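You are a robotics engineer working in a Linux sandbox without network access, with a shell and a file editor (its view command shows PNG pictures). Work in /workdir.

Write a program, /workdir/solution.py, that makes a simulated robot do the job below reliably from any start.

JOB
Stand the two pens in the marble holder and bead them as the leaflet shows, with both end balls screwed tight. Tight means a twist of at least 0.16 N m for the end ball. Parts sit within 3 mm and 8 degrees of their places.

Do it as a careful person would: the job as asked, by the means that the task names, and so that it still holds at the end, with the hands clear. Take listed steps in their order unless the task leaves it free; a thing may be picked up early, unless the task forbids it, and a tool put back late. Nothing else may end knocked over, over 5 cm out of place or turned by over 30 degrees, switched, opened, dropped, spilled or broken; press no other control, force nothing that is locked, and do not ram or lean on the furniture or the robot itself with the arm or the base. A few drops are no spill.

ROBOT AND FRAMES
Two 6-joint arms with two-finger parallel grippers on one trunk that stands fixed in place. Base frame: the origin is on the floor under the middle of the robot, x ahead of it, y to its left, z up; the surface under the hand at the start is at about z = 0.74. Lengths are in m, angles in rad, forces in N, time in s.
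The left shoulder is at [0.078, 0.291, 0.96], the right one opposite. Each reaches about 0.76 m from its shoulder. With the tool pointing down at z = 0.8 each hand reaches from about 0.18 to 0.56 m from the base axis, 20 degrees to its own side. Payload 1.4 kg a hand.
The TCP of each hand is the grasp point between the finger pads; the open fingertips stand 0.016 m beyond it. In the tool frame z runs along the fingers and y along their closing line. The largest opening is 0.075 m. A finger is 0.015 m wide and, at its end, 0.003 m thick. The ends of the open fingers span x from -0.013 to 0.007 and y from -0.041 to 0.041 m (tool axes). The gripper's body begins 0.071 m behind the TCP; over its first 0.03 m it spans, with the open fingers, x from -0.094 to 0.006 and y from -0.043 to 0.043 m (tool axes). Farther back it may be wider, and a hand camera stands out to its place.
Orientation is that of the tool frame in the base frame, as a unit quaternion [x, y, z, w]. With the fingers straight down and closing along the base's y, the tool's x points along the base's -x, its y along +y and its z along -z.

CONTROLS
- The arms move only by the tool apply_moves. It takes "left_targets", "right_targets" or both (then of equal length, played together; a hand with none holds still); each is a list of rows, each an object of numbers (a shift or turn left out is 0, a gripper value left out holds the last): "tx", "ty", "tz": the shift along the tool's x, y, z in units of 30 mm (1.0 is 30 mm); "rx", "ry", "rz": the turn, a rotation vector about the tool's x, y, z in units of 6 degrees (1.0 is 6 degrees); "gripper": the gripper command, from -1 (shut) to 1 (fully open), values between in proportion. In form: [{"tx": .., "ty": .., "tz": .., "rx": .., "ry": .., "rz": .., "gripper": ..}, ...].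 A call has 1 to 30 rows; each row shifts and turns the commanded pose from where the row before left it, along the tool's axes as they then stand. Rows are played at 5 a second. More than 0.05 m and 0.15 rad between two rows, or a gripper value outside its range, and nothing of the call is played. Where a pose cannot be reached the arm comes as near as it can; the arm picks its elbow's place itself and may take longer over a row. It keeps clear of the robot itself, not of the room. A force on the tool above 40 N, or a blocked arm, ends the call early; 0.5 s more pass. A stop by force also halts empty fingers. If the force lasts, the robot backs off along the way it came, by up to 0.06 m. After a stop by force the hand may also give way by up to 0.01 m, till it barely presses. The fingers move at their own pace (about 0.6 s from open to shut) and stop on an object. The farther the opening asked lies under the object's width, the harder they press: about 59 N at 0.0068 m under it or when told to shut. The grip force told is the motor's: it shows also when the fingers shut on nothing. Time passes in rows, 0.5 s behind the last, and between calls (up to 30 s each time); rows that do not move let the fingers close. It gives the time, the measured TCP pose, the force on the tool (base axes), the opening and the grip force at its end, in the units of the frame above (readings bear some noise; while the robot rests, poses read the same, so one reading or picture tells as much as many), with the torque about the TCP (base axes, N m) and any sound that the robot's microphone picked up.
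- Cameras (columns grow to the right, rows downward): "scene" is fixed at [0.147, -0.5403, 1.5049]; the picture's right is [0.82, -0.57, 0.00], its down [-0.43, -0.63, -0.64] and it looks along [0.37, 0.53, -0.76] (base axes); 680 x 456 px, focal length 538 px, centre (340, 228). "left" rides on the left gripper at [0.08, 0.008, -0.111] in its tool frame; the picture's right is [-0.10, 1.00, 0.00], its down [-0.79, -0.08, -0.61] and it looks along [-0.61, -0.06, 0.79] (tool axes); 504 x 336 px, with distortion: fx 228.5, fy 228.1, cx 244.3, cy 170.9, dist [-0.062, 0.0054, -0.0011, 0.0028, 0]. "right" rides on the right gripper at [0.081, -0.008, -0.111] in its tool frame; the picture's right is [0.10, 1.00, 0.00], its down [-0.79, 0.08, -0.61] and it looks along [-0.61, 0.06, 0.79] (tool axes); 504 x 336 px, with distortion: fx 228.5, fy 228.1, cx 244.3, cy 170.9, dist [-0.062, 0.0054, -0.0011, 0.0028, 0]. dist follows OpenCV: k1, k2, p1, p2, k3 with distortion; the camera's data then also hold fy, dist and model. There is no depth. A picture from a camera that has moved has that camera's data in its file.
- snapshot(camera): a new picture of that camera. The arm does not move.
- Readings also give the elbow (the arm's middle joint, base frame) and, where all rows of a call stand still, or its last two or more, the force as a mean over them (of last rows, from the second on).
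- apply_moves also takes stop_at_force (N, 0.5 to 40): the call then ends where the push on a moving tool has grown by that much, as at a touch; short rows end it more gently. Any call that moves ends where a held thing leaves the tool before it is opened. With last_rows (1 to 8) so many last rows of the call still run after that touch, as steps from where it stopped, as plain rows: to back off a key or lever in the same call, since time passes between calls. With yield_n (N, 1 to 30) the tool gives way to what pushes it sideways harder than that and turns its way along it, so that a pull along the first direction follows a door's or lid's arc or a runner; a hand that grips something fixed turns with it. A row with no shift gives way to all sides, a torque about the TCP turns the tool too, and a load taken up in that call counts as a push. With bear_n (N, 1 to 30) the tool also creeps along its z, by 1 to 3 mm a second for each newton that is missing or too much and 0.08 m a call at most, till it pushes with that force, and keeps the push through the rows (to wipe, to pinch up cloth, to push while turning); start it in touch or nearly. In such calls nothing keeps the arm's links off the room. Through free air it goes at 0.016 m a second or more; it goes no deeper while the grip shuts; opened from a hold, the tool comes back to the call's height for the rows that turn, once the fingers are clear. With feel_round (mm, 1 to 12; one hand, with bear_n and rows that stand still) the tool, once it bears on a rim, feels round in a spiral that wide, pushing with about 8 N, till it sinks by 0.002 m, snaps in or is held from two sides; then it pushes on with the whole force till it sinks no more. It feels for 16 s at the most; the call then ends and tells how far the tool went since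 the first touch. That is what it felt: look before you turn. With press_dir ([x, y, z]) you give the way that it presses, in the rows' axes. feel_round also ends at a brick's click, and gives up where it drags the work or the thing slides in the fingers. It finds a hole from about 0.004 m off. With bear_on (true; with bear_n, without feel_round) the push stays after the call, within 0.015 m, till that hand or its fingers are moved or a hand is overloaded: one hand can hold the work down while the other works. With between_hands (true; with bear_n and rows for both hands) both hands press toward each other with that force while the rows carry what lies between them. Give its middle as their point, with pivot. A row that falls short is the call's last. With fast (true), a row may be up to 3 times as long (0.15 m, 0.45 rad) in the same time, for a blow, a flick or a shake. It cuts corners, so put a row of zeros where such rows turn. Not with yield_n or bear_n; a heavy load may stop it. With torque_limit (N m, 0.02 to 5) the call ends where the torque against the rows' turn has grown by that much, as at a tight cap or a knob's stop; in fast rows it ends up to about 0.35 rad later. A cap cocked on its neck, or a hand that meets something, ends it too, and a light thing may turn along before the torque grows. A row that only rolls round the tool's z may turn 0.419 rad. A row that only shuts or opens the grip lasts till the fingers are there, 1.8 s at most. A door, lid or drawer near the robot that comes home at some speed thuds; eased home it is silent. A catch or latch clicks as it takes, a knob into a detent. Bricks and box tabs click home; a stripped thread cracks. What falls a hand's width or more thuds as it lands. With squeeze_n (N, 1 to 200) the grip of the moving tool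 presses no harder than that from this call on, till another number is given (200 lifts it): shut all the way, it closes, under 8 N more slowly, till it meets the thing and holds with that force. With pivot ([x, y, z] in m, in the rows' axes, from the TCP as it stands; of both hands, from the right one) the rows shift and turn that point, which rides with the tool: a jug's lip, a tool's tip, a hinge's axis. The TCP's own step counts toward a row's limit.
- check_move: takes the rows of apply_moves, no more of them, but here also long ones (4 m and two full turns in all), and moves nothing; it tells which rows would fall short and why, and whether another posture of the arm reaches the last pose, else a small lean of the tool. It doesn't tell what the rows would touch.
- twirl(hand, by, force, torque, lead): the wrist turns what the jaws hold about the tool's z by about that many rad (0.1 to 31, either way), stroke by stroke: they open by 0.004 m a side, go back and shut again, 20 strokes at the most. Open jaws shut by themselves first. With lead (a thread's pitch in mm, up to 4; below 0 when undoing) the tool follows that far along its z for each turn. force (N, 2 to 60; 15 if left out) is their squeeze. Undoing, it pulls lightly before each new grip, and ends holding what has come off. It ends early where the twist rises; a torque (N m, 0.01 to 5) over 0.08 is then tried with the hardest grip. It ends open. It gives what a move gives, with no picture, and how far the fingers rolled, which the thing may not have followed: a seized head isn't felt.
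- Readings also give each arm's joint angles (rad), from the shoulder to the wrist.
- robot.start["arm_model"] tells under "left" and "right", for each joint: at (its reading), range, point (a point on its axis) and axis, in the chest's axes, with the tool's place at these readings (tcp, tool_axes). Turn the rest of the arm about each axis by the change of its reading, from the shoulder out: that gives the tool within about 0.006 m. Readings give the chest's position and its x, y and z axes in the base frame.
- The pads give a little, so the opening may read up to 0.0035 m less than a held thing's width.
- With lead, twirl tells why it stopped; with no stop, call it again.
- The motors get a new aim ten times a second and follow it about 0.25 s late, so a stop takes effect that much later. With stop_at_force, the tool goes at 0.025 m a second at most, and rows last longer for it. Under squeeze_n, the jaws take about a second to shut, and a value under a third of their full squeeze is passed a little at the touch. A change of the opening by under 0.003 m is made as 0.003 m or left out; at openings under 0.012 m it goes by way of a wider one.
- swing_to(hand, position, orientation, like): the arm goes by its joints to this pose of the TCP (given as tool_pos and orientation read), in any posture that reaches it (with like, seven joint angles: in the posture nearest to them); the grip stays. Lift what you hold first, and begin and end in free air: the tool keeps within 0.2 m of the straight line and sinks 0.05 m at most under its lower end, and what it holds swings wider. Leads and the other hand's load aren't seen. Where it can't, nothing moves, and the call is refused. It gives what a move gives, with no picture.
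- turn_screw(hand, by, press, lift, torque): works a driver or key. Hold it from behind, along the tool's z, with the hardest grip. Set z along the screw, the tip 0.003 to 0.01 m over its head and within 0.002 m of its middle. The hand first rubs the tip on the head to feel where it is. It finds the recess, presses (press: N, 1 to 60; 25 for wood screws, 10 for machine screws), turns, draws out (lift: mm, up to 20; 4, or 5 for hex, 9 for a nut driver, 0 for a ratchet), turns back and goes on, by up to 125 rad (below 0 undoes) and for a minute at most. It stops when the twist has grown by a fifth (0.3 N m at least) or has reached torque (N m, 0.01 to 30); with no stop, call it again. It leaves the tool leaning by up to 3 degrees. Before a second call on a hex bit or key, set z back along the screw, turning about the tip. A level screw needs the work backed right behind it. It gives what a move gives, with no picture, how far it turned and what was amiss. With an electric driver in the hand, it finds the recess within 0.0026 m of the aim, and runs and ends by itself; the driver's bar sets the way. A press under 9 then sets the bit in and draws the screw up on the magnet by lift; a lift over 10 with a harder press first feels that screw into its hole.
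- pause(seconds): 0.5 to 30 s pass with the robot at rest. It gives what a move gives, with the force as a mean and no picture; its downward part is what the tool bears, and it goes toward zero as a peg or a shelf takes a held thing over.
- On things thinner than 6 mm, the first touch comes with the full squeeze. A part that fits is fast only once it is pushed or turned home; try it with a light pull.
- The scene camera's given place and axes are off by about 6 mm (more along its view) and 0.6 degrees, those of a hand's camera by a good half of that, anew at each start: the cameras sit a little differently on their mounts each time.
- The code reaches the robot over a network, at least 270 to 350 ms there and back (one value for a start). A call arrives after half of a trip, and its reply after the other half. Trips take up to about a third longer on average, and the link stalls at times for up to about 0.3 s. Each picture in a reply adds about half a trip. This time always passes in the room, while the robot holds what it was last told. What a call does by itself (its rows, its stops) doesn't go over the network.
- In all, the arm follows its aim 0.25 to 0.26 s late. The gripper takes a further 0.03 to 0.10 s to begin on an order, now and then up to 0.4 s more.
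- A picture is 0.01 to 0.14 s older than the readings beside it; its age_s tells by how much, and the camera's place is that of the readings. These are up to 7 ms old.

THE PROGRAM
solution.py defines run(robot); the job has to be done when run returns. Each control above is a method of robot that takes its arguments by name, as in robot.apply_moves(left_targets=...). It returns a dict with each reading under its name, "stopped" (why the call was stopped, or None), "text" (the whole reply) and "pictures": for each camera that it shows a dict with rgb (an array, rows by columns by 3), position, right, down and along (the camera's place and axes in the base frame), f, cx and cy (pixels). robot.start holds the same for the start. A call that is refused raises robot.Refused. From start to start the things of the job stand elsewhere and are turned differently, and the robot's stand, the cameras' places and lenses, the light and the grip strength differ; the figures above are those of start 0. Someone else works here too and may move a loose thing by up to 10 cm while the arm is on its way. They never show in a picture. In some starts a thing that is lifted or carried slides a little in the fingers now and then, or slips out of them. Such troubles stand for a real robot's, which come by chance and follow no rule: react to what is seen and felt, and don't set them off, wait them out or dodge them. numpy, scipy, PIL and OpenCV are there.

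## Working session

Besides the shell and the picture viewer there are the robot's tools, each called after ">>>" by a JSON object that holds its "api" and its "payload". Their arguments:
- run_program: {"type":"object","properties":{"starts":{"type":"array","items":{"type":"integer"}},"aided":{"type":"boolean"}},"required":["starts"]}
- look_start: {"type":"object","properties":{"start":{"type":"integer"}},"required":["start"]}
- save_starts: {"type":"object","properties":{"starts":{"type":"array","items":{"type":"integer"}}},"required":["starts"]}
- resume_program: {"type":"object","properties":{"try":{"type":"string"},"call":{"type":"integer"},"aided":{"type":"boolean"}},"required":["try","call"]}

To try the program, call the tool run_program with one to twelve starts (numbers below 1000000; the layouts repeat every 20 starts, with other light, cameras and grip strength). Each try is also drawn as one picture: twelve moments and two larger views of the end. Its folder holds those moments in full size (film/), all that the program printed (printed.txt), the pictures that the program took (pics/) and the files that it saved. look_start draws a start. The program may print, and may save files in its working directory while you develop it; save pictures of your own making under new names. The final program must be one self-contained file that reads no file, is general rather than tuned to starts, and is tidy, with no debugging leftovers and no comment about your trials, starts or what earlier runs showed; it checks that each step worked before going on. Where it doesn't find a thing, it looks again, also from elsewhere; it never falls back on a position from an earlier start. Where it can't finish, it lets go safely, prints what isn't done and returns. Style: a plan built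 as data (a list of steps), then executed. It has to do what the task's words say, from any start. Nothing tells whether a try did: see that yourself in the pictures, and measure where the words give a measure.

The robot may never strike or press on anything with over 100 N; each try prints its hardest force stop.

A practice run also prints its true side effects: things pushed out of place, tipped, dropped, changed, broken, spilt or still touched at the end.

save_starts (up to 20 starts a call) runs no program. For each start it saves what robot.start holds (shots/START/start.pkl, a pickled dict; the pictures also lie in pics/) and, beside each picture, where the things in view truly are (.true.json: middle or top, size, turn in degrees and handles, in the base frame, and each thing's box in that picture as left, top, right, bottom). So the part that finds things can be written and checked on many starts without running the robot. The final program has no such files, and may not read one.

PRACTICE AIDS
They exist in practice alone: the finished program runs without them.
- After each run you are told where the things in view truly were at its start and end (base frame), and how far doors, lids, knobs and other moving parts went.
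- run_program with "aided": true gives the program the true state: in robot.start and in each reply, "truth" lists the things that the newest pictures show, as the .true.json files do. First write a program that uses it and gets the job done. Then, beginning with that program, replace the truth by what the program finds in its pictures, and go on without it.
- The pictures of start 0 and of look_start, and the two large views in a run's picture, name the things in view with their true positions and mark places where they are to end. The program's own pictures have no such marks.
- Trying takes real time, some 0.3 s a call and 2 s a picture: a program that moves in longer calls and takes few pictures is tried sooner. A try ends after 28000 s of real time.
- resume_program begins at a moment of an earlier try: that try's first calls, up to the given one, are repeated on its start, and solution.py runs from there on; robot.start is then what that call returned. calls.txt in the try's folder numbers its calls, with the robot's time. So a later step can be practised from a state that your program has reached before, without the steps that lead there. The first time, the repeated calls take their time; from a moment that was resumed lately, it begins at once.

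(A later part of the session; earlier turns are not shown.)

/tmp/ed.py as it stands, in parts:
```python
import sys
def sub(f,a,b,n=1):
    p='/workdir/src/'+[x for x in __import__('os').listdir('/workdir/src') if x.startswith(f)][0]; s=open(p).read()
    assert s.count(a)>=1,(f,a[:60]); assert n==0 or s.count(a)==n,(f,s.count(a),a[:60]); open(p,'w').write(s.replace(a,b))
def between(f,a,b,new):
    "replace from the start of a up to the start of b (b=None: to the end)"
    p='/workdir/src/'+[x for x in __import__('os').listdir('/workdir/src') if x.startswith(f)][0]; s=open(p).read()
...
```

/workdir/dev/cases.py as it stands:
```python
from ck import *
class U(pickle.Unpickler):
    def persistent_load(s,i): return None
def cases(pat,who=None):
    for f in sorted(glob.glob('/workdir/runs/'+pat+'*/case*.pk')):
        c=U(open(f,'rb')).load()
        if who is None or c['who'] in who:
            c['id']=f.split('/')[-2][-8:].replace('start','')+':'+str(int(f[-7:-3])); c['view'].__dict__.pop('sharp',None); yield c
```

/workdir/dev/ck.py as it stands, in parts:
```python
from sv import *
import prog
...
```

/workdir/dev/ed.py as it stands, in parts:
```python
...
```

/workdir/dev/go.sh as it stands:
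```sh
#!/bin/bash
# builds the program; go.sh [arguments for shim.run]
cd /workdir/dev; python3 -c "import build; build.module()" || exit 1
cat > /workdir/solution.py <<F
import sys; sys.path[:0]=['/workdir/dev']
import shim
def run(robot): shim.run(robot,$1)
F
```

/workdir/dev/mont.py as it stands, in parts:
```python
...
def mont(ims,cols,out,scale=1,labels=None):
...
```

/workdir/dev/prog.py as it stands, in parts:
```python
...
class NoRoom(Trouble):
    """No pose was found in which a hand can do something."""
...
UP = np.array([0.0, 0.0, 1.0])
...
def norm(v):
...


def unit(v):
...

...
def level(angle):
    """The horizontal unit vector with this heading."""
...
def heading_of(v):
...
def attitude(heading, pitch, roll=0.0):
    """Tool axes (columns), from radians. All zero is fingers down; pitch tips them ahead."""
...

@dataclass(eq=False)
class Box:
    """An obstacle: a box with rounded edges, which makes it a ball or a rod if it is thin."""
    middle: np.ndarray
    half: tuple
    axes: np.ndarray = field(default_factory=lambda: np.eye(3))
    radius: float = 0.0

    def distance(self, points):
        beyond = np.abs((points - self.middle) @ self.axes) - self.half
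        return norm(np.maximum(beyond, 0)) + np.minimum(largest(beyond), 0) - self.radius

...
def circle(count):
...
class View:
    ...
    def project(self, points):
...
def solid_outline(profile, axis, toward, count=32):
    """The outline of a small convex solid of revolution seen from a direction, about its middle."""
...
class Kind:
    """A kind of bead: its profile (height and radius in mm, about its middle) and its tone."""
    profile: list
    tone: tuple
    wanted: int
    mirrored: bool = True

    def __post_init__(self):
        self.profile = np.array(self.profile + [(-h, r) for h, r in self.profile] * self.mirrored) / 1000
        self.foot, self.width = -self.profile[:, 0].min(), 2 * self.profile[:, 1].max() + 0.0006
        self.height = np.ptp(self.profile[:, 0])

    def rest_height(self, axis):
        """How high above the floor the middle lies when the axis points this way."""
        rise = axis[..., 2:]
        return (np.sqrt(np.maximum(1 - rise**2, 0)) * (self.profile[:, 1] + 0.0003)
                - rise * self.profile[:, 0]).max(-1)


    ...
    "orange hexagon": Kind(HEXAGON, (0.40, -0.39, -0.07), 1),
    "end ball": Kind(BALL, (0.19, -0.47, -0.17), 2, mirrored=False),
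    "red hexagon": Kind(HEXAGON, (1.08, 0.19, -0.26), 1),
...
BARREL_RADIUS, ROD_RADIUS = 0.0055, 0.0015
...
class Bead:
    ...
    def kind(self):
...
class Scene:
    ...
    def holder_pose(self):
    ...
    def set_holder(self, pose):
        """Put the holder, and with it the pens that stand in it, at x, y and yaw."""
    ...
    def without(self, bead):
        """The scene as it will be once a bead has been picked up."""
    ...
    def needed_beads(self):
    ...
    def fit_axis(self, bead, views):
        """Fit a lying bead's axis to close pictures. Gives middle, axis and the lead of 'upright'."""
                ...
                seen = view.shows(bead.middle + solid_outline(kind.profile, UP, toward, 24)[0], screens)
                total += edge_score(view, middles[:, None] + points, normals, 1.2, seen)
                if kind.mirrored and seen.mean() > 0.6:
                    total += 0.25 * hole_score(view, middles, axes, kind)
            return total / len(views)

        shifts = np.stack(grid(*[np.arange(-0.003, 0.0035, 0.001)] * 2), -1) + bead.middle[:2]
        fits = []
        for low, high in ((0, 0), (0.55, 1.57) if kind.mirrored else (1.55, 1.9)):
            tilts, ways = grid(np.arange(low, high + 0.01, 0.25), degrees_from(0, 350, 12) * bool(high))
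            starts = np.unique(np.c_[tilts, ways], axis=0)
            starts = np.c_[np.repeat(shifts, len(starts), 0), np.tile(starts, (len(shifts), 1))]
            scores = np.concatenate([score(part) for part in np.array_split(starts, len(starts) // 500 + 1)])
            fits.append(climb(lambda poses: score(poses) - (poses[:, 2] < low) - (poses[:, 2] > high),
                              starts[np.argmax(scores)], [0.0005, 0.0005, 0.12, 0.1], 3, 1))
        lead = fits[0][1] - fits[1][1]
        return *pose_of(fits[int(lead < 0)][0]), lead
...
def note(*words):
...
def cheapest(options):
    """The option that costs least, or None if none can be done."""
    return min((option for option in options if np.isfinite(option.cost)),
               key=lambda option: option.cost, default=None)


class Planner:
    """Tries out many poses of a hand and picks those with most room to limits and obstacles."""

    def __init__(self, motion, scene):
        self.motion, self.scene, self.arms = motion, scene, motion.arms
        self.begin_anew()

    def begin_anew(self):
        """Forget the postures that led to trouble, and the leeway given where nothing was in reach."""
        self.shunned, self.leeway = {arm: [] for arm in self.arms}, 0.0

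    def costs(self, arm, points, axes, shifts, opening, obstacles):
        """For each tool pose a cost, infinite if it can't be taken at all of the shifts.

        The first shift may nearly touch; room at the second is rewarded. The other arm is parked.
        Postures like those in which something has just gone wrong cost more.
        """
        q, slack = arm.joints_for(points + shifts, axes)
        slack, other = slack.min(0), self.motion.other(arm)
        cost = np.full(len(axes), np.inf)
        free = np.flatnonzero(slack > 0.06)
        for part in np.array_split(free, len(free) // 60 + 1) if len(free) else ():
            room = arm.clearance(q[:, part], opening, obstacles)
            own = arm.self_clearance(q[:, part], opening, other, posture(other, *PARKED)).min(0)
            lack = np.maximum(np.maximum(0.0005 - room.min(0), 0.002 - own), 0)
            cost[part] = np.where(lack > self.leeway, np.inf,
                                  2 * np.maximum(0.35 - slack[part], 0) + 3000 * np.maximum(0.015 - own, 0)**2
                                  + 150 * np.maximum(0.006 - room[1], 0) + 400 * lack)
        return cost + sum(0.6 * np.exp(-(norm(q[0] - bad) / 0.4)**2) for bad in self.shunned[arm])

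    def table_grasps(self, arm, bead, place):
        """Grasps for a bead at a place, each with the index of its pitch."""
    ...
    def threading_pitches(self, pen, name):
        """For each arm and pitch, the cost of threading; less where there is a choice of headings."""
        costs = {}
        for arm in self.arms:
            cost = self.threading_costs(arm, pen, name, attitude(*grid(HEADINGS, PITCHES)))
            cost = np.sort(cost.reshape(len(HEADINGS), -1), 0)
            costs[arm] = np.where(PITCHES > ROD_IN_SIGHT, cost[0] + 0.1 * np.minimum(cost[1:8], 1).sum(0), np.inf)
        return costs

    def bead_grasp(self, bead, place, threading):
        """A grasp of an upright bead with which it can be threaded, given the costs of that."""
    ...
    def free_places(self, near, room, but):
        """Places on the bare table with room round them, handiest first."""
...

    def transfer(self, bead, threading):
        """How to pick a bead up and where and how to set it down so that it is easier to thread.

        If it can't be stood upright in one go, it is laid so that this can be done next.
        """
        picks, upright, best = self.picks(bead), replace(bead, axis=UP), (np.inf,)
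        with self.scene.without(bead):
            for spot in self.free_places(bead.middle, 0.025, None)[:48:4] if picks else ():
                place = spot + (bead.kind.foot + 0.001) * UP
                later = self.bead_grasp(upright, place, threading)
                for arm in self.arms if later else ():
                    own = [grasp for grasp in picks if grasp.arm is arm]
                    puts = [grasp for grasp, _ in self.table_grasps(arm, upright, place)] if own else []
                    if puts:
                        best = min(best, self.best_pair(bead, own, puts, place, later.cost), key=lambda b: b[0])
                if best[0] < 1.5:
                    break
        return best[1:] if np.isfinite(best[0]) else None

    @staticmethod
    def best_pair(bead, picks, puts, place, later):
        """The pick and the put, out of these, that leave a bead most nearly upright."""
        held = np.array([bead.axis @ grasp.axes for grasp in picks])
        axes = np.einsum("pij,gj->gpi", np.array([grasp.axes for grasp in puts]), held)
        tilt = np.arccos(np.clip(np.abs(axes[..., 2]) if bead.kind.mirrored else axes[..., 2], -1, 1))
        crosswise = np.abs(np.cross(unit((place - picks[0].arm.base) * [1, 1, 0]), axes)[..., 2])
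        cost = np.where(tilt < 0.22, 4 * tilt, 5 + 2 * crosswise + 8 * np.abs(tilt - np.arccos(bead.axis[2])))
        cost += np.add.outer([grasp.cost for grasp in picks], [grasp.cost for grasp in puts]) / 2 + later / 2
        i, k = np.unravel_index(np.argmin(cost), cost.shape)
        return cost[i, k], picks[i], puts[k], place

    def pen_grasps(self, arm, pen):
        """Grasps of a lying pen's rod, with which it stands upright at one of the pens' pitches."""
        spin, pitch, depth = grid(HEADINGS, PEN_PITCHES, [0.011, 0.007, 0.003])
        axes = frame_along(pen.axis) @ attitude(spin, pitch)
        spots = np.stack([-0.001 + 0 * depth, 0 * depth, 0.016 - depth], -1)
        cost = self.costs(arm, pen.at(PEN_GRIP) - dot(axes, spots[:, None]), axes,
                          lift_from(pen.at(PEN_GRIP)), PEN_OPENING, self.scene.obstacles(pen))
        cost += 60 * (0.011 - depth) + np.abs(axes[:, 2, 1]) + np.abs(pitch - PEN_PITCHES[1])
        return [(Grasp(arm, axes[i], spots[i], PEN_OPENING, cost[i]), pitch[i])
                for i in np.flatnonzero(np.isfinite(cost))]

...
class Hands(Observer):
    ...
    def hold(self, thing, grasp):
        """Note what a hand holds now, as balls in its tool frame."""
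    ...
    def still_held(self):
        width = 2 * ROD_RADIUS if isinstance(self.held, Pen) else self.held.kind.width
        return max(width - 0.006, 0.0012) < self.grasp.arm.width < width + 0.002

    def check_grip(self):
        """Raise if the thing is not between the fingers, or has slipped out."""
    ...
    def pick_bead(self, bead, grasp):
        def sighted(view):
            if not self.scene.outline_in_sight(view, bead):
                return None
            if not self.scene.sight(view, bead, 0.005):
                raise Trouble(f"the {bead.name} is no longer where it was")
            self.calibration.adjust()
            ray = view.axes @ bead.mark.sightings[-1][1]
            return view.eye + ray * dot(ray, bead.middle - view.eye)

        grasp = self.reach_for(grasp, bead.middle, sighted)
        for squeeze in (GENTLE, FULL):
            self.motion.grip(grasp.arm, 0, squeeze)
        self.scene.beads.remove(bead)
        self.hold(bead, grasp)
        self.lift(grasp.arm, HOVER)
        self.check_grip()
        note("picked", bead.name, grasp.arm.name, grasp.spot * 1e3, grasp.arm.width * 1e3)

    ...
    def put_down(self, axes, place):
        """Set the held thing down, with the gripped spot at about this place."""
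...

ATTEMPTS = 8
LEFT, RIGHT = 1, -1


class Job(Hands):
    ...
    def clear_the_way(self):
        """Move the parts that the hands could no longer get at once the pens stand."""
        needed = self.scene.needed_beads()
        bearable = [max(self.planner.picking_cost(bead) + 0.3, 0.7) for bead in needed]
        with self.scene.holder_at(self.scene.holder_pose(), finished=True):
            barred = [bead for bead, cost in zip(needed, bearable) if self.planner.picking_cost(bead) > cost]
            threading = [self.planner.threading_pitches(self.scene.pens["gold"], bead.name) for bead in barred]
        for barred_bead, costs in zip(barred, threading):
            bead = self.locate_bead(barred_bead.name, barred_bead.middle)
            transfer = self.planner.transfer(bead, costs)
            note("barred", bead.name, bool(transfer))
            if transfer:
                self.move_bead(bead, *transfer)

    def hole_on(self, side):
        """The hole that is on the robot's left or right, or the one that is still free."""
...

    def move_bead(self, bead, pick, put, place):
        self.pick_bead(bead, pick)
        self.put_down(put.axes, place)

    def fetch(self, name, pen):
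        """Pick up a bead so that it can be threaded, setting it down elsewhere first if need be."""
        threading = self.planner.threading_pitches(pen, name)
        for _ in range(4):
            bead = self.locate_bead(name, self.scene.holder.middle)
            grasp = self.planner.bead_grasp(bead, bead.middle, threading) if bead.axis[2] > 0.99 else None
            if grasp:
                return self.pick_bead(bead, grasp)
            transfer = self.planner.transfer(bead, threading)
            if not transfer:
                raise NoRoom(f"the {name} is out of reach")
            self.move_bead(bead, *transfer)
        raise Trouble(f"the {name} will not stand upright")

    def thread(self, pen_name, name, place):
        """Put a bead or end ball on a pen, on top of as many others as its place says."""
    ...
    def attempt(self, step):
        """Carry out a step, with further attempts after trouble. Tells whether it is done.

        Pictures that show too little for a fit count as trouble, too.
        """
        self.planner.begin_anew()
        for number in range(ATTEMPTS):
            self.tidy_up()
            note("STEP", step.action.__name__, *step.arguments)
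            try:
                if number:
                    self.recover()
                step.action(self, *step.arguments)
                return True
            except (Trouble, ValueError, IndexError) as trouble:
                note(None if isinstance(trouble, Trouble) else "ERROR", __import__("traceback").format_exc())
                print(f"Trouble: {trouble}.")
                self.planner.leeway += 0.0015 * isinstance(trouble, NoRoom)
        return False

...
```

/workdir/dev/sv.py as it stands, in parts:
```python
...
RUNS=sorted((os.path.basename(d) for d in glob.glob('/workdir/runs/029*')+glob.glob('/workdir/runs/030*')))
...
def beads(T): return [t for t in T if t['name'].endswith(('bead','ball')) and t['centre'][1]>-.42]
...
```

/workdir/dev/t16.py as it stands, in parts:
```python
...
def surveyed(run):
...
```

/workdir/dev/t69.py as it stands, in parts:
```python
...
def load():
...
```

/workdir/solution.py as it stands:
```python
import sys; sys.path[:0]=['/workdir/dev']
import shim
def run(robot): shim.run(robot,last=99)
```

```bash
cd /workdir/dev; cat > t105.py <<'E'
from cases import *
def balls():
    for f in sorted(glob.glob('/workdir/tmp/ball_*.pk')):
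        c=U(open(f,'rb')).load(); c['id']=f[-11:-3]; yield c
if __name__=='__main__':
    ims=[];lab=[]
    for c in balls():
        if c['id'] not in('201_0519','201_0552','201_0921','201_1015','201_1073','218_0833','218_0891'): continue
        for v in c['views']:
            x,y=v.project(c['bead'].middle); S=200/36
            M=np.array([[-S,0,100+S*x],[0,-S,100+S*y]],float)
            ims.append(cv2.warpAffine(np.ascontiguousarray(v.rgb[...,::-1]),M,(200,200),flags=cv2.INTER_CUBIC)); lab.append(f"{c['id']} {c['truth']['tilt']} el{np.degrees(np.arcsin(unit(v.eye-c['bead'].middle)[2])):.0f}")
    mont(ims,8,'/workdir/tmp/a.png',1,lab)
E
python3 t105.py
```

```text
(no output)
```

View /workdir/tmp/a.png

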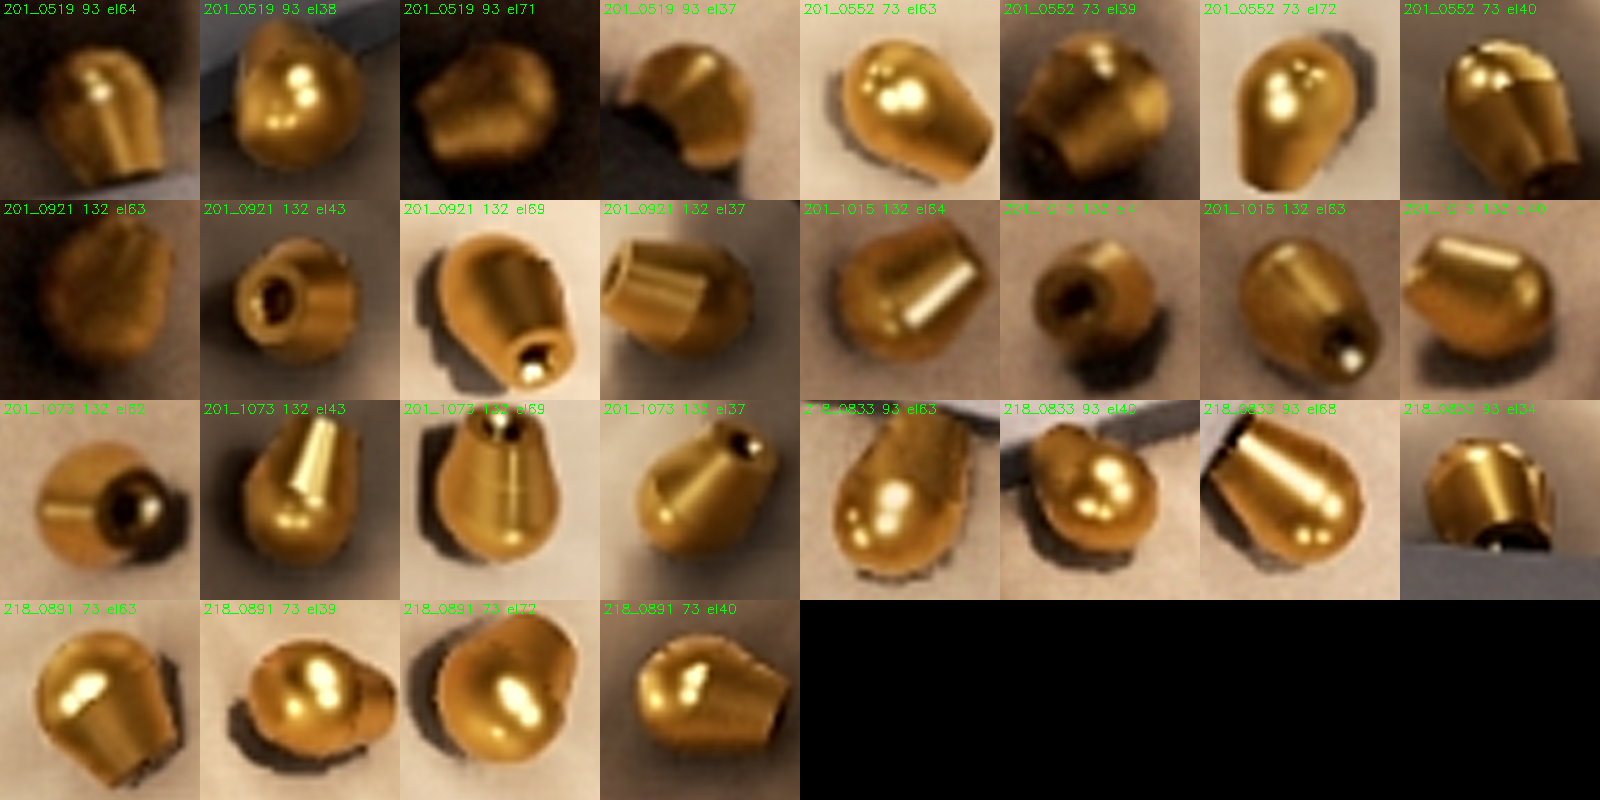

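```bash
cd /workdir/dev; cat > e1.py <<'E'
from ed import *
sub('p4','''    wanted: int
    mirrored: bool = True
''','''    wanted: int
    mirrored: bool = True
    tilts: tuple = (0.55, 1.57)  # how far its axis leans when it lies on its side
''')
sub('p4','2, mirrored=False),','2, mirrored=False, tilts=(1.27, 2.8)),')
sub('p4','for low, high in ((0, 0), (0.55, 1.57) if kind.mirrored else (1.55, 1.9)):','for low, high in ((0, 0), kind.tilts):')
E
python3 e1.py; cat > t106.py <<'E'
from t105 import *
for c in balls():
    S,b,vs=c['scene'],c['bead'],c['views']; t0=time.time()
    old=b.axis; out=[S.fit_axis(b,vs[:n]) for n in range(2,len(vs)+1)]
    print(c['id'],c['truth']['tilt'],'old az %4.0f'%np.degrees(heading_of(old)),' | '.join('%4.0f az %4.0f lead %.3f'%(np.degrees(np.arccos(a[2])),np.degrees(heading_of(a)),l) for m,a,l in out),'%.1f'%(time.time()-t0))
E
python3 t106.py
```

```text
141_0613 93 old az   96   73 az   87 lead -0.092 |   98 az   96 lead -0.074 |   99 az   96 lead -0.101 0.8
141_0641 73 old az   42   73 az   44 lead -0.120 |   73 az   40 lead -0.099 |   73 az   41 lead -0.118 0.8
141_0672 73 old az   46   87 az   48 lead -0.089 |   75 az   55 lead -0.100 |   73 az   56 lead -0.111 0.8
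141_0703 73 old az   52   76 az   46 lead -0.106 |   74 az   50 lead -0.110 |   74 az   49 lead -0.126 0.8
201_0519 93 old az   90   87 az   88 lead -0.091 |   87 az   89 lead -0.092 |   86 az   90 lead -0.128 0.8
201_0552 73 old az   50   73 az   49 lead -0.135 |   73 az   49 lead -0.122 |   73 az   50 lead -0.126 0.8
201_0585 74 old az   26   73 az   24 lead -0.159 |   73 az   33 lead -0.134 |   80 az   31 lead -0.164 0.8
201_0609 0 old az    0    0 az    0 lead 0.040 0.2
201_0850 73 old az   32   79 az -144 lead -0.142 |   77 az -142 lead -0.145 |   80 az -143 lead -0.143 0.8
201_0886 73 old az   30   76 az   30 lead -0.114 |   76 az   30 lead -0.101 |   74 az   30 lead -0.130 0.8
201_0921 132 old az -145  125 az -166 lead -0.099 |  123 az -153 lead -0.088 |  126 az -152 lead -0.109 0.8
201_0950 73 old az  -22   73 az  -44 lead -0.116 |   75 az  -40 lead -0.092 |   74 az  -40 lead -0.093 0.8
201_0986 132 old az  142  145 az  140 lead -0.068 |  114 az  148 lead -0.066 |  117 az  144 lead -0.074 0.8
201_1015 132 old az   45  132 az   36 lead -0.074 |  120 az   38 lead -0.065 |  120 az   37 lead -0.087 0.8
201_1044 132 old az   48  134 az   36 lead -0.111 |  135 az   36 lead -0.114 |  132 az   36 lead -0.102 0.8
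201_1073 132 old az   24  159 az  -11 lead -0.036 |  123 az   27 lead -0.077 |  123 az   28 lead -0.096 0.8
201_1106 132 old az   40  124 az   39 lead -0.104 |  126 az   45 lead -0.100 |  132 az   53 lead -0.101 0.8
201_1136 73 old az  -12   73 az  -23 lead -0.167 |   75 az  -20 lead -0.136 |   74 az  -19 lead -0.119 0.8
201_1165 74 old az  -41   73 az  -46 lead -0.134 |   73 az  -46 lead -0.130 |   73 az  -44 lead -0.142 0.8
201_1202 73 old az  145   95 az  130 lead -0.063 |   75 az  135 lead -0.085 |   74 az  142 lead -0.103 0.8
201_1226 0 old az    0    0 az    0 lead 0.029 0.2
218_0833 93 old az   88  101 az   88 lead -0.110 |   93 az   92 lead -0.103 |   99 az   88 lead -0.124 0.8
218_0864 73 old az  -43   84 az  -30 lead -0.128 |   75 az  -42 lead -0.117 |   74 az  -44 lead -0.136 0.9
218_0891 73 old az    2   88 az   -4 lead -0.102 |   80 az    0 lead -0.109 |   79 az    1 lead -0.125 0.8
218_0923 73 old az -176   83 az -169 lead -0.123 |   75 az -178 lead -0.143 |   77 az -178 lead -0.126 0.8
218_0948 0 old az    0    0 az    0 lead 0.017 0.2
```

```bash
cd /workdir/dev; cat > t107.py <<'E'
from t105 import *
ims=[];lab=[]
for c in balls():
    if c['id'] not in('201_0585','201_0850','201_0886'): continue
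    S,b,vs=c['scene'],c['bead'],c['views']; m,a,l=S.fit_axis(b,vs); print(c['id'],b.middle*1e3,m*1e3,c['truth'])
    for v in vs:
        x,y=v.project(b.middle); K=300/40
        M=np.array([[-K,0,150+K*x],[0,-K,150+K*y]],float)
        im=cv2.warpAffine(np.ascontiguousarray(v.rgb[...,::-1]),M,(300,300),flags=cv2.INTER_CUBIC)
        for mm,aa,col in((b.middle,b.axis,(255,0,0)),(m,a,(0,0,255))):
            for p in v.project(mm+solid_outline(b.kind.profile,aa,unit(v.eye-mm))[0]): cv2.circle(im,(M@np.r_[p,1]).round().astype(int),2,col,-1)
        ims.append(im); lab.append(c['id'])
mont(ims,4,'/workdir/tmp/a.png',1,lab)
E
python3 t107.py
```

```text
201_0585 [319.12  19.77 747.48] [319.01  19.91 747.47] {'name': 'end ball', 'centre': [0.325, 0.016, 0.747], 'size': [0.015, 0.015, 0.018], 'yaw': 138.0, 'tilt': 74, 'foot_top_z': [0.734, 0.76]}
201_0850 [342.78  35.   747.01] [339.65  32.75 747.47] {'name': 'end ball', 'centre': [0.349, 0.03, 0.747], 'size': [0.015, 0.015, 0.018], 'yaw': 139.0, 'tilt': 73, 'foot_top_z': [0.734, 0.76]}
201_0886 [325.55  21.88 746.93] [325.55  21.88 747.49] {'name': 'end ball', 'centre': [0.332, 0.018, 0.747], 'size': [0.015, 0.015, 0.018], 'yaw': 139.0, 'tilt': 73, 'foot_top_z': [0.734, 0.76]}
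```

View /workdir/tmp/a.png

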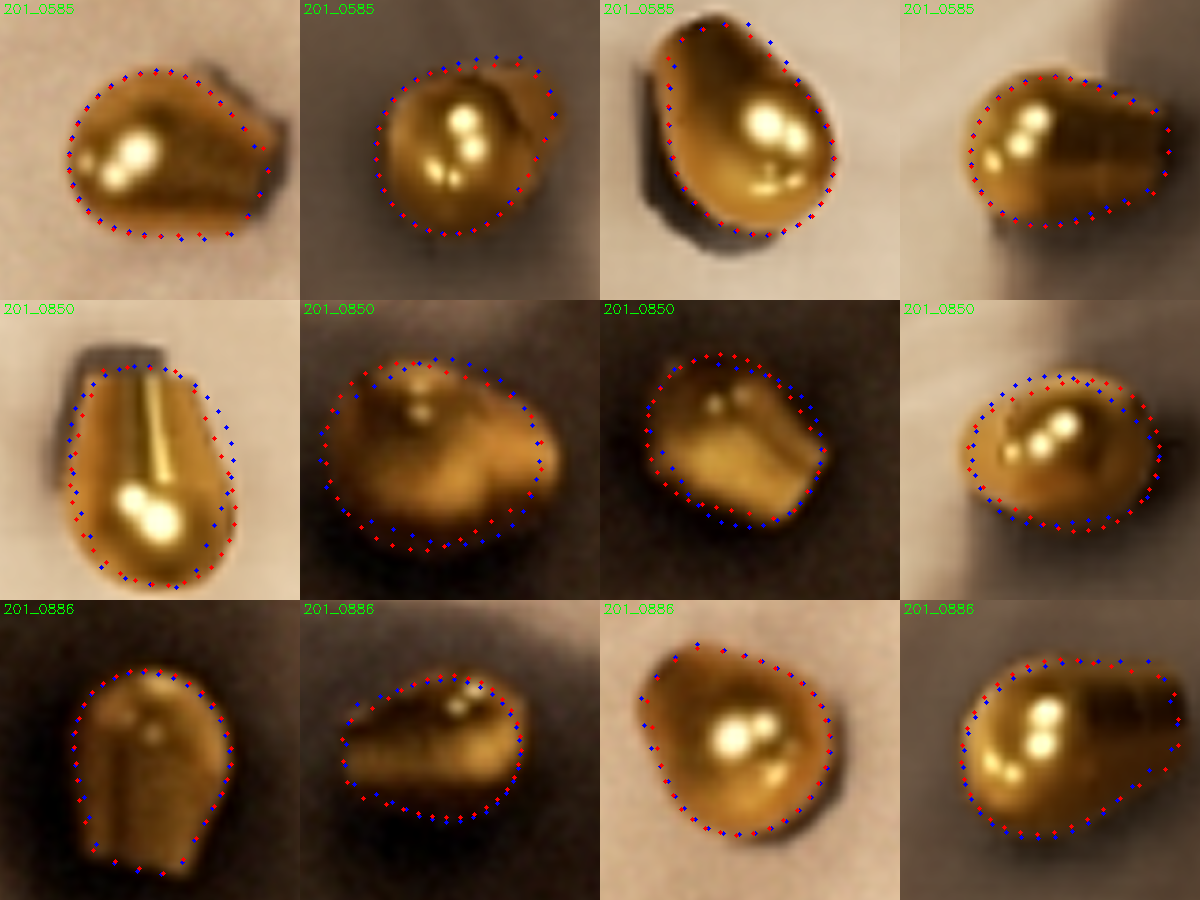

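```bash
cd /workdir/dev; cat t23.py; cat > e2.py <<'E'
from ed import *
sub('p5','''@dataclass
class Screwing:''','''@dataclass
class Transfer:
    """How a bead is picked up, and how and where it is set down again."""
    pick: Grasp
    put: Grasp
    place: np.ndarray
    cost: float


@dataclass
class Screwing:''')
sub('p5','''    return min((option for option in options if np.isfinite(option.cost)),''','''    return min((option for option in options if option and np.isfinite(option.cost)),''')
between('p5','''    def transfer(self, bead, threading):''','''    def pen_grasps(self''','''    def transfer(self, bead, threading):
        """How to move a bead so that it is easier to thread. The cost includes that of threading it.

        If it can't be stood upright in one go, it is laid so that this can be done next.
        """
        picks, upright, best = self.picks(bead), replace(bead, axis=UP), None
        with self.scene.without(bead):
            for spot in self.free_places(bead.middle, 0.025, None)[:48:4] if picks else ():
                place = spot + (bead.kind.foot + 0.001) * UP
                later = self.bead_grasp(upright, place, threading)
                for arm in self.arms if later else ():
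                    own = [grasp for grasp in picks if grasp.arm is arm]
                    puts = [grasp for grasp, _ in self.table_grasps(arm, upright, place)] if own else []
                    if puts:
                        best = cheapest([best, self.best_pair(bead, own, puts, place, later.cost)])
                if best and best.cost < 3:
                    break
        return best

    @staticmethod
    def best_pair(bead, picks, puts, place, later):
        """The pick and the put, out of these, that leave a bead upright, or else at rest on its side."""
        held = np.array([bead.axis @ grasp.axes for grasp in picks])
        axes = np.einsum("pij,gj->gpi", np.array([grasp.axes for grasp in puts]), held)
        tilt = np.arccos(np.clip(np.abs(axes[..., 2]) if bead.kind.mirrored else axes[..., 2], -1, 1))
        rest = np.arccos(bead.axis[2]) if bead.kind.mirrored else bead.kind.tilts[0]
        crosswise = np.abs(np.cross(unit((place - picks[0].arm.base) * [1, 1, 0]), axes)[..., 2])
        cost = np.where(tilt < 0.22, 8 * tilt, 10 + 4 * crosswise + 16 * np.abs(tilt - rest) + 8 * held[:, 1:2]**2)
        cost += np.add.outer([grasp.cost for grasp in picks], [grasp.cost for grasp in puts]) + later
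        i, k = np.unravel_index(np.argmin(cost), cost.shape)
        return Transfer(picks[i], puts[k], place, cost[i, k])

''')
sub('p5','''        return cost + sum(0.6 * np.exp(-(norm(q[0] - bad) / 0.4)**2) for bad in self.shunned[arm])''',
'''        return cost + sum(penalty * np.exp(-(norm(q[0] - bad) / 0.4)**2) for bad, penalty in self.shunned[arm])''')
sub('p5','''    def costs(self, arm, points''','''    def learn_from(self, trouble):
        """Shun the present postures, above all if one was out of reach. Give leeway if none was found."""
        for arm in self.arms:
            self.shunned[arm].append((arm.q, 3.0 if isinstance(trouble, FallsShort) else 0.6))
        self.leeway += 0.0015 * isinstance(trouble, NoRoom)

    def costs(self, arm, points''')
sub('p8','''        for arm in self.arms:
            self.planner.shunned[arm].append(arm.q)
''','')
sub('p8','''                self.planner.leeway += 0.0015 * isinstance(trouble, NoRoom)
''','''                self.planner.learn_from(trouble)
''')
sub('p8','self.move_bead(bead, *transfer)\n\n    def hole_on','self.move_bead(bead, transfer)\n\n    def hole_on')
sub('p8','''    def move_bead(self, bead, pick, put, place):
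        self.pick_bead(bead, pick)
        self.put_down(put.axes, place)
''','''    def move_bead(self, bead, transfer):
        self.pick_bead(bead, transfer.pick)
        self.put_down(transfer.put.axes, transfer.place)
''')
sub('p8','''            if grasp:
                return self.pick_bead(bead, grasp)
            transfer = self.planner.transfer(bead, threading)
            if not transfer:
                raise NoRoom(f"the {name} is out of reach")
            self.move_bead(bead, *transfer)
''','''            transfer = None if grasp and grasp.cost < AWKWARD else self.planner.transfer(bead, threading)
            note("fetch", grasp and grasp.cost, transfer and transfer.cost)
            if not grasp and not transfer:
                raise NoRoom(f"the {name} is out of reach")
            if cheapest([grasp, transfer]) is grasp:
                return self.pick_bead(bead, grasp)
            self.move_bead(bead, transfer)
''')
sub('p8','ATTEMPTS = 8\n','ATTEMPTS = 8\nAWKWARD = 2.5  # from this cost of a grasp on, it may pay to move the bead first\n')
sub('p7','''        self.scene.beads.remove(bead)
        self.hold(bead, grasp)
''','''        self.scene.beads.remove(bead)
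        self.hold(bead, grasp)
        self.check_grip()
''')
sub('p7','''        width = 2 * ROD_RADIUS if isinstance(self.held, Pen) else self.held.kind.width
        return max(width - 0.006, 0.0012) < self.grasp.arm.width < width + 0.002
''','''        width = self.grasp.arm.width
        if isinstance(self.held, Pen):
            return 0.0012 < width < 2 * ROD_RADIUS + 0.002
        return self.held.kind.width - 0.006 < width < max(self.held.kind.width, self.held.kind.height) + 0.002
''')
E
python3 e2.py; cat > t108.py <<'E'
from t105 import *
for c in balls():
    S,b,vs,P=c['scene'],c['bead'],c['views'],c['planner']; P.begin_anew(); t0=time.time()
    m,a,l=S.fit_axis(b,vs)
    if a[2]>.99: continue
    b.axis=a; b.mark.place=m
    th=P.threading_pitches(S.pens['purple' if 'end ball' in S.pens['gold'].beads else 'gold'],'end ball')
    T=P.transfer(b,th); ax=T.put.axes@T.pick.axes.T@b.axis
    f=lambda a:(round(np.degrees(heading_of(a[:,1]))-90),round(np.degrees(np.arctan2(-a[2,0],-a[2,2]))))
    print(c['id'],'tilt %.0f az %.0f'%(np.degrees(np.arccos(a[2])),np.degrees(heading_of(a))),T.pick.arm.name,f(T.pick.axes),f(T.put.axes),T.place[:2],'after %.0f'%np.degrees(np.arccos(ax[2])),'y %.2f'%(b.axis@T.pick.axes[:,1]),'cost %.1f %.1f %.1f'%(T.cost,T.pick.cost,T.put.cost),'%.0fs'%(time.time()-t0),flush=True)
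E
python3 t108.py
```

```text
from t16 import *
import prog; prog.note=lambda *a:None
for run in RUNS[int(sys.argv[1])::2]:
    O=surveyed(run); S=O.scene; P=O.planner; P.begin_anew(); t0=time.time(); out=[]
    left=1 if S.holder.axes[1,0]>0 else -1
    for nm,h in(('gold',left),('purple',-left)): S.pens[nm].hole=h; S.pens[nm].beads=['pink round']*4+['end ball']; S.set_holder(S.holder_pose())
    for pen in S.pens.values():
        s=P.screwing(pen); out.append('%s p%d %d..%d hold %d c%.1f'%(s.turner.name[0],*np.degrees([s.pitch,s.headings[0],s.headings[-1],heading_of(s.hold.axes[:,2])]),s.cost) if s else 'NONE')
    for pen in S.pens.values(): pen.beads=pen.beads[:2]
    for b in S.beads:
        if b.name in('black disc','red hexagon','blue round'): continue
        th=P.threading_pitches(S.pens['purple' if b.name.split()[0] in 'teal yellow brown orange' else 'gold'],b.name)
        if not P.bead_grasp(b,b.middle,th):
            t=P.transfer(b,th)
            out.append(b.name+(' T%s%.1f'%(t[0].arm.name[0],t[0].cost) if t else ' STUCK'))
    print(run[-2:],len(S.beads),' | '.join(out),'t%.1f'%(time.time()-t0))
141_0613 tilt 99 az 96 left (-74, 45) (-40, 20) [ 0.34 -0.04] after 74 y 0.17 cost 11.2 0.5 0.0 9s
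141_0641 tilt 73 az 41 right (41, 20) (50, 20) [0.32 0.02] after 73 y 0.00 cost 10.1 0.0 0.0 7s
141_0672 tilt 73 az 56 right (56, 15) (50, 15) [ 0.3  -0.02] after 73 y -0.00 cost 10.2 0.0 0.0 9s
141_0703 tilt 74 az 49 left (-131, 30) (-150, -35) [0.34 0.  ] after 9 y 0.00 cost 1.7 0.1 0.4 1s
201_0519 tilt 86 az 90 right (80, 35) (40, 50) [0.4  0.12] after 71 y 0.17 cost 11.2 0.2 0.1 9s
201_0552 tilt 73 az 50 left (50, -20) (-40, 50) [0.34 0.  ] after 3 y 0.00 cost 0.7 0.2 0.1 1s
201_0585 tilt 80 az 31 left (31, 15) (-50, 20) [0.3  0.02] after 75 y 0.00 cost 10.7 0.0 0.0 9s
201_0850 tilt 80 az -143 left (-143, -30) (-30, 50) [0.34 0.  ] after 0 y 0.00 cost 0.4 0.3 0.1 2s
201_0886 tilt 74 az 30 left (30, 15) (-50, 15) [0.3  0.02] after 74 y -0.00 cost 10.3 0.0 0.0 9s
201_0921 tilt 126 az -152 left (-142, -10) (-40, 45) [ 0.36 -0.04] after 71 y -0.14 cost 10.8 0.1 0.1 9s
201_0950 tilt 74 az -40 left (-40, -20) (-30, 50) [0.34 0.  ] after 4 y -0.00 cost 1.2 0.5 0.1 2s
201_0986 tilt 117 az 144 right (-226, -5) (40, 40) [0.34 0.02] after 72 y 0.16 cost 10.5 0.1 0.1 9s
201_1015 tilt 120 az 37 right (37, -5) (50, 40) [0.38 0.1 ] after 75 y -0.00 cost 10.9 0.1 0.1 10s
201_1044 tilt 132 az 36 right (36, -10) (50, 50) [0.32 0.02] after 72 y 0.00 cost 10.4 0.1 0.1 9s
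201_1073 tilt 123 az 28 right (58, 0) (80, 50) [ 0.26 -0.02] after 78 y -0.42 cost 13.1 0.0 0.1 10s
201_1106 tilt 132 az 53 right (63, -10) (60, 50) [ 0.28 -0.02] after 72 y -0.13 cost 10.9 0.5 0.1 9s
201_1136 tilt 74 az -19 left (-19, 10) (-50, 10) [0.3  0.02] after 74 y 0.00 cost 10.5 0.0 0.0 8s
201_1165 tilt 73 az -44 left (-54, -15) (-30, 50) [0.34 0.  ] after 12 y 0.17 cost 2.1 0.3 0.1 2s
201_1202 tilt 74 az 142 right (-218, -25) (-20, 50) [0.34 0.  ] after 1 y -0.00 cost 0.4 0.2 0.1 2s
218_0833 tilt 99 az 88 left (-92, 50) (-50, 25) [ 0.4 -0.1] after 74 y 0.00 cost 10.5 0.3 0.0 8s
218_0864 tilt 74 az -44 right (-44, -25) (60, 50) [ 0.34 -0.1 ] after 1 y -0.00 cost 0.9 0.6 0.1 1s
218_0891 tilt 79 az 1 right (1, -25) (60, 50) [ 0.34 -0.1 ] after 4 y -0.00 cost 1.3 0.6 0.1 1s
218_0923 tilt 77 az -178 right (2, 45) (-80, -30) [ 0.34 -0.1 ] after 2 y -0.00 cost 0.7 0.2 0.3 1s
```

```bash
cd /workdir/dev; cat > e3.py <<'E'
from ed import *
between('p5','''    def transfer(self, bead, threading):''','''    def pen_grasps(self''','''    def transfer(self, bead, threading):
        """How to move a bead so that it is easier to thread. The cost includes that of threading it.

        If it can't be stood upright in one go, it is laid so that this can be done next.
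        """
        picks, upright, best = self.picks(bead), replace(bead, axis=UP), None
        with self.scene.without(bead):
            for spot in self.free_places(bead.middle, 0.025, None)[:48:4] if picks else ():
                place = spot + (bead.kind.foot + 0.001) * UP
                there = [option for arm in self.arms for option in self.table_grasps(arm, upright, place)]
                if there:
                    later = min(grasp.cost + threading[grasp.arm][index] for grasp, index in there)
                    best = cheapest([best, best_transfer(bead, picks, [grasp for grasp, _ in there], place, later)])
                if best and best.cost < 3:
                    break
        return best

''')
sub('p5','''class Planner:
''','''def tilt_of(kind, rise):
    """How far from upright a bead is whose axis has this upward part."""
    return np.arccos(np.clip(np.abs(rise) if kind.mirrored else rise, -1, 1))


def righting_costs(kind, tilt, grasps):
    """For each heading of a tilted bead's axis, give or take a little: the cost of standing it upright."""
    held = (np.sin(tilt) * level(HEADINGS) + np.cos(tilt) * UP) @ np.array([grasp.axes for grasp in grasps])
    left = tilt_of(kind, held @ attitude(0, PITCHES[1:-1])[:, 2].T).min(-1)
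    costs = np.minimum((8 * left + np.array([[grasp.cost] for grasp in grasps])).min(0), 4)
    return np.mean([np.roll(costs, step) for step in range(-2, 3)], 0)


def best_transfer(bead, picks, puts, place, later):
    """The pick and the put, out of these, that leave a bead upright, or else at rest and easy to right."""
    kind = bead.kind
    rest = np.arccos(bead.axis[2]) if kind.mirrored else kind.tilts[0]
    held = np.array([bead.axis @ grasp.axes for grasp in picks])
    axes = np.einsum("pij,gj->gpi", np.array([grasp.axes for grasp in puts]), held)
    tilt, heading = tilt_of(kind, axes[..., 2]), heading_of(axes * np.sign(axes[..., 2:]))
    again = np.interp(heading, HEADINGS, righting_costs(kind, rest, puts), period=2 * np.pi)
    cost = np.where(tilt < 0.22, 8 * tilt, 10 + 2 * again + 16 * np.abs(tilt - rest) + 8 * held[:, 1:2]**2)
    cost += np.add.outer([grasp.cost for grasp in picks], [grasp.cost for grasp in puts]) + later
    cost[np.not_equal.outer([grasp.arm.side for grasp in picks], [grasp.arm.side for grasp in puts])] = np.inf
    i, k = np.unravel_index(np.argmin(cost), cost.shape)
    return Transfer(picks[i], puts[k], place, cost[i, k])


class Planner:
''')
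sub('p5','''    tilt, heading = tilt_of(kind, axes[..., 2]), heading_of(axes * np.sign(axes[..., 2:]))
''','''    tilt, heading = tilt_of(kind, axes[..., 2]), heading_of(axes * np.sign(axes[..., 2:])**kind.mirrored)
''')
E
python3 e3.py; cat > t108.py <<'E'
from t105 import *
f=lambda a:(round(np.degrees(heading_of(a[:,1]))-90),round(np.degrees(np.arctan2(-a[2,0],-a[2,2]))))
rng=np.random.default_rng(0)
for c in list(balls())[int(sys.argv[1])::2]:
    S,b,vs,P=c['scene'],c['bead'],c['views'],c['planner']; P.begin_anew(); t0=time.time()
    m,a,l=S.fit_axis(b,vs)
    if a[2]>.99: continue
    b.axis=a; b.mark.place=m
    th=P.threading_pitches(S.pens['purple' if 'end ball' in S.pens['gold'].beads else 'gold'],'end ball')
    out=[]
    for k in range(4):
        T=P.transfer(b,th); ax=T.put.axes@T.pick.axes.T@b.axis
        out.append('%.0f/%.0f %s%s%s %s c%.1f'%(np.degrees(np.arccos(b.axis[2])),np.degrees(heading_of(b.axis)),T.pick.arm.name[0],f(T.pick.axes),f(T.put.axes),T.place[:2],T.cost))
        if ax[2]>.95: break
        t=np.radians(73+abs(rng.normal(0,5))); b.axis=np.sin(t)*level(heading_of(ax)+rng.normal(0,.15))+np.cos(t)*UP; b.mark.place=np.r_[T.place[:2],.7475]
    print(c['id'],' -> '.join(out),'%.0fs'%(time.time()-t0),flush=True)
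E
python3 -c "import sv"; python3 t108.py 0 > ../tmp/o1.txt 2>&1 & sleep 3; python3 t108.py 1; wait; cat ../tmp/o1.txt
```

```text
141_0641 73/41 r(41, 20)(-250, 20) [0.34 0.  ] c10.8 -> 74/109 l(-71, 45)(-160, -30) [0.34 0.  ] c0.6 5s
141_0703 74/49 l(-131, 30)(-150, -35) [0.34 0.  ] c1.7 1s
201_0552 73/50 l(50, -20)(-40, 50) [0.34 0.  ] c0.7 1s
201_0886 74/30 l(30, 15)(-130, 15) [0.34 0.  ] c11.1 -> 76/-129 l(-129, -25)(-30, 50) [0.34 0.  ] c0.5 5s
201_0950 74/-40 l(-40, -20)(-30, 50) [0.34 0.  ] c1.2 1s
201_1015 120/37 r(37, -5)(-260, 40) [ 0.32 -0.02] c11.6 -> 76/103 l(-77, 45)(-150, -30) [0.34 0.  ] c0.5 5s
201_1073 123/28 r(58, 0)(90, 50) [ 0.26 -0.02] c13.9 -> 80/73 l(-107, 45)(-150, -35) [0.34 0.  ] c0.7 5s
201_1136 74/-19 r(-19, 15)(-250, 15) [0.34 0.  ] c11.3 -> 77/99 l(-81, 45)(-150, -30) [0.34 0.  ] c0.7 5s
201_1202 74/142 r(-218, -25)(-20, 50) [0.34 0.  ] c0.4 1s
218_0833 99/88 l(-92, 50)(-40, 25) [0.36 0.06] c11.3 -> 76/140 r(-220, -25)(-30, 50) [0.36 0.06] c0.5 5s
218_0891 79/1 r(1, -25)(60, 50) [ 0.34 -0.1 ] c1.3 1s
141_0613 99/96 l(-74, 45)(-10, 20) [0.34 0.  ] c12.0 -> 74/159 r(-201, -25)(-20, 50) [0.34 0.  ] c0.5 5s
141_0672 73/56 r(56, 15)(-220, 15) [0.34 0.  ] c11.0 -> 76/141 r(-219, -25)(-20, 50) [0.34 0.  ] c0.5 5s
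201_0519 86/90 r(90, 40)(-250, 50) [ 0.34 -0.04] c11.9 -> 76/113 r(-247, -25)(-30, 50) [0.34 0.  ] c0.5 5s
201_0585 80/31 r(31, 15)(-250, 20) [0.34 0.  ] c11.4 -> 80/118 l(-62, 45)(-150, -35) [0.34 0.  ] c0.6 5s
201_0850 80/-143 l(-143, -30)(-30, 50) [0.34 0.  ] c0.4 1s
201_0921 126/-152 l(-142, -10)(-70, 45) [0.26 0.02] c11.6 -> 77/-89 r(-269, 50)(-230, -25) [0.34 0.  ] c0.6 5s
201_0986 117/144 r(-216, -5)(-260, 40) [0.3  0.02] c11.2 -> 76/100 l(-80, 45)(-150, -30) [0.34 0.  ] c0.6 5s
201_1044 132/36 r(36, -10)(70, 50) [ 0.26 -0.02] c11.1 -> 85/68 l(-112, 45)(-150, -35) [0.34 0.  ] c1.2 5s
201_1106 132/53 r(63, -10)(-260, 50) [ 0.3  -0.04] c11.7 -> 79/86 l(-94, 45)(-150, -35) [0.34 0.  ] c0.7 5s
201_1165 73/-44 l(-54, -15)(-30, 50) [0.34 0.  ] c2.1 1s
218_0864 74/-44 r(-44, -25)(60, 50) [ 0.34 -0.1 ] c0.9 1s
218_0923 77/-178 r(2, 45)(-80, -30) [ 0.34 -0.1 ] c0.7 1s
```

```bash
cd /workdir/dev; cat > t109.py <<'E'
from t16 import *
import prog; prog.note=lambda *a:None
for run in RUNS[int(sys.argv[1])::2]:
    O=surveyed(run); S=O.scene; P=O.planner; P.begin_anew(); t0=time.time(); out=[]
    left=1 if S.holder.axes[1,0]>0 else -1
    for nm,h in(('gold',left),('purple',-left)): S.pens[nm].hole=h; S.pens[nm].beads=['pink round']*2; S.set_holder(S.holder_pose())
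    for b in S.needed_beads():
        th=P.threading_pitches(S.pens['purple' if b.name.split()[0] in 'teal yellow brown orange' else 'gold'],b.name)
        g=P.bead_grasp(b,b.middle,th)
        if not g or g.cost>1.6:
            t=P.transfer(b,th)
            out.append(b.name+(' D%.1f'%g.cost if g else '')+(' T%s%.1f'%(t.pick.arm.name[0],t.cost) if t else ' STUCK'))
    print(int(run.split('start')[1])%20,' | '.join(out),'t%.1f'%(time.time()-t0),flush=True)
E
python3 t109.py 0 > ../tmp/o1.txt 2>&1 & sleep 3; python3 t109.py 1; wait; cat ../tmp/o1.txt
```

```text
1  t5.1
3  t2.7
5 white disc Tl0.4 | teal round Tl0.0 | brown barrel Tl0.0 | end ball Tl0.1 t3.3
7  t2.6
9  t4.8
11  t2.7
13  t3.7
15  t5.4
17  t2.7
19  t2.3
0  t3.3
2 teal round Tl1.4 t5.0
4  t2.7
6  t2.5
8  t2.8
10 green melon Tr0.6 t5.6
12 orange hexagon D1.8 Tr0.9 t4.7
14  t3.2
16  t2.4
18 end ball STUCK t3.2
```

```bash
cd /workdir/dev; ./go.sh "resume=('051_start202',12),last=12"; grep CHECKPOINT ../runs/051_start202/notes.txt | tail -1
```

```text
331 580 CHECKPOINT 12 cpu 44
```

>>> {"api": "resume_program", "payload": {"try": "051_start202", "call": 331, "aided": true}}

```text
start 202: the program ran to its end; ended at 850 s after 132 calls; force stops 0; side effects: none; picture: runs/052_start202/film.png
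truly, at the start (base frame, m): marble pen holder middle [0.446, -0.009, 0.768], turned -56.0 degrees; beadable pen middle [0.213, 0.014, 0.758], turned 173.0 degrees; round bead middle [0.394, -0.191, 0.758], turned 79.0 degrees; disc bead middle [0.299, 0.244, 0.759], turned -89.0 degrees; melon bead middle [0.328, -0.277, 0.748], turned 38.0 degrees; disc bead middle [0.198, -0.154, 0.759], turned -87.0 degrees; round bead middle [0.481, 0.111, 0.748], turned 39.0 degrees; beadable pen middle [0.267, 0.007, 0.758], turned -6.0 degrees; round bead middle [0.203, 0.238, 0.748], turned -104.0 degrees; hexagon bead middle [0.419, -0.273, 0.748], turned 58.0 degrees; barrel bead middle [0.336, 0.119, 0.748], turned -174.0 degrees; hexagon bead middle [0.257, -0.173, 0.758], turned -91.0 degrees; end ball middle [0.416, 0.181, 0.759], turned 121.0 degrees; end ball middle [0.332, -0.084, 0.749], turned 70.0 degrees; spare bead middle [0.24, 0.187, 0.763], turned -89.0 degrees; spare bead middle [0.378, -0.144, 0.763], turned -87.0 degrees
truly, at the end (base frame, m): marble pen holder middle [0.446, -0.009, 0.768], turned -56.0 degrees; beadable pen middle [0.426, 0.021, 0.827], turned 14.0 degrees; round bead middle [0.426, 0.021, 0.892], turned 105.0 degrees; disc bead middle [0.426, 0.021, 0.88], turned -70.0 degrees; melon bead middle [0.426, 0.021, 0.868], turned 143.0 degrees; disc bead middle [0.426, 0.021, 0.856], turned -37.0 degrees; round bead middle [0.426, 0.021, 0.844], turned 124.0 degrees; beadable pen middle [0.467, -0.038, 0.827], turned 12.0 degrees; round bead middle [0.467, -0.037, 0.844], turned -122.0 degrees; hexagon bead middle [0.419, -0.273, 0.748], turned 58.0 degrees; barrel bead middle [0.336, 0.119, 0.748], turned -174.0 degrees; hexagon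 bead middle [0.257, -0.173, 0.758], turned -91.0 degrees; letter tile middle [0.278, -0.49, 0.769], turned -90.0 degrees; letter tile middle [0.324, -0.49, 0.769], turned -90.0 degrees; letter tile middle [0.232, -0.49, 0.769], turned -90.0 degrees; letter tile middle [0.37, -0.49, 0.769], turned -90.0 degrees
Trouble: the teal round is out of reach.
Trouble: the right arm falls short.
Both pens stand beaded in the holder, with their end balls tight.
```

```bash
cd /workdir/dev; grep -E "fetch|picked|PRINT|examined" ../runs/052_start202/notes.txt | cut -c1-120; ./go.sh "resume=('051_start201',16),last=16"
```

```text
338 599 examined teal round [0.196 0.233 0.748] [0 0 1] 0.155 2
338 599 fetch None None
338 599 PRINT Trouble: the teal round is out of reach.
347 622 examined teal round [0.194 0.233 0.748] [0 0 1] 0.187 2
347 622 fetch 2.13 None
358 645 PRINT Trouble: the right arm falls short.
369 673 examined teal round [0.195 0.233 0.748] [0 0 1] 0.195 2
369 673 fetch 5.46 1.48
380 693 picked teal round left [-5.9 0 10.6] 16.2
399 738 examined teal round [0.345 -0.022 0.749] [0.525 -0.347 0.778] -0.113 4
399 738 fetch None 0.258
411 758 picked teal round left [-0.1 0 9.8] 16
423 786 examined teal round [0.34 -0.02 0.748] [0 0 1] 0.151 2
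423 786 fetch 0.000984 None
436 810 picked teal round right [0.4 -0 11] 16
463 850 PRINT Both pens stand beaded in the holder, with their end balls tight.
```

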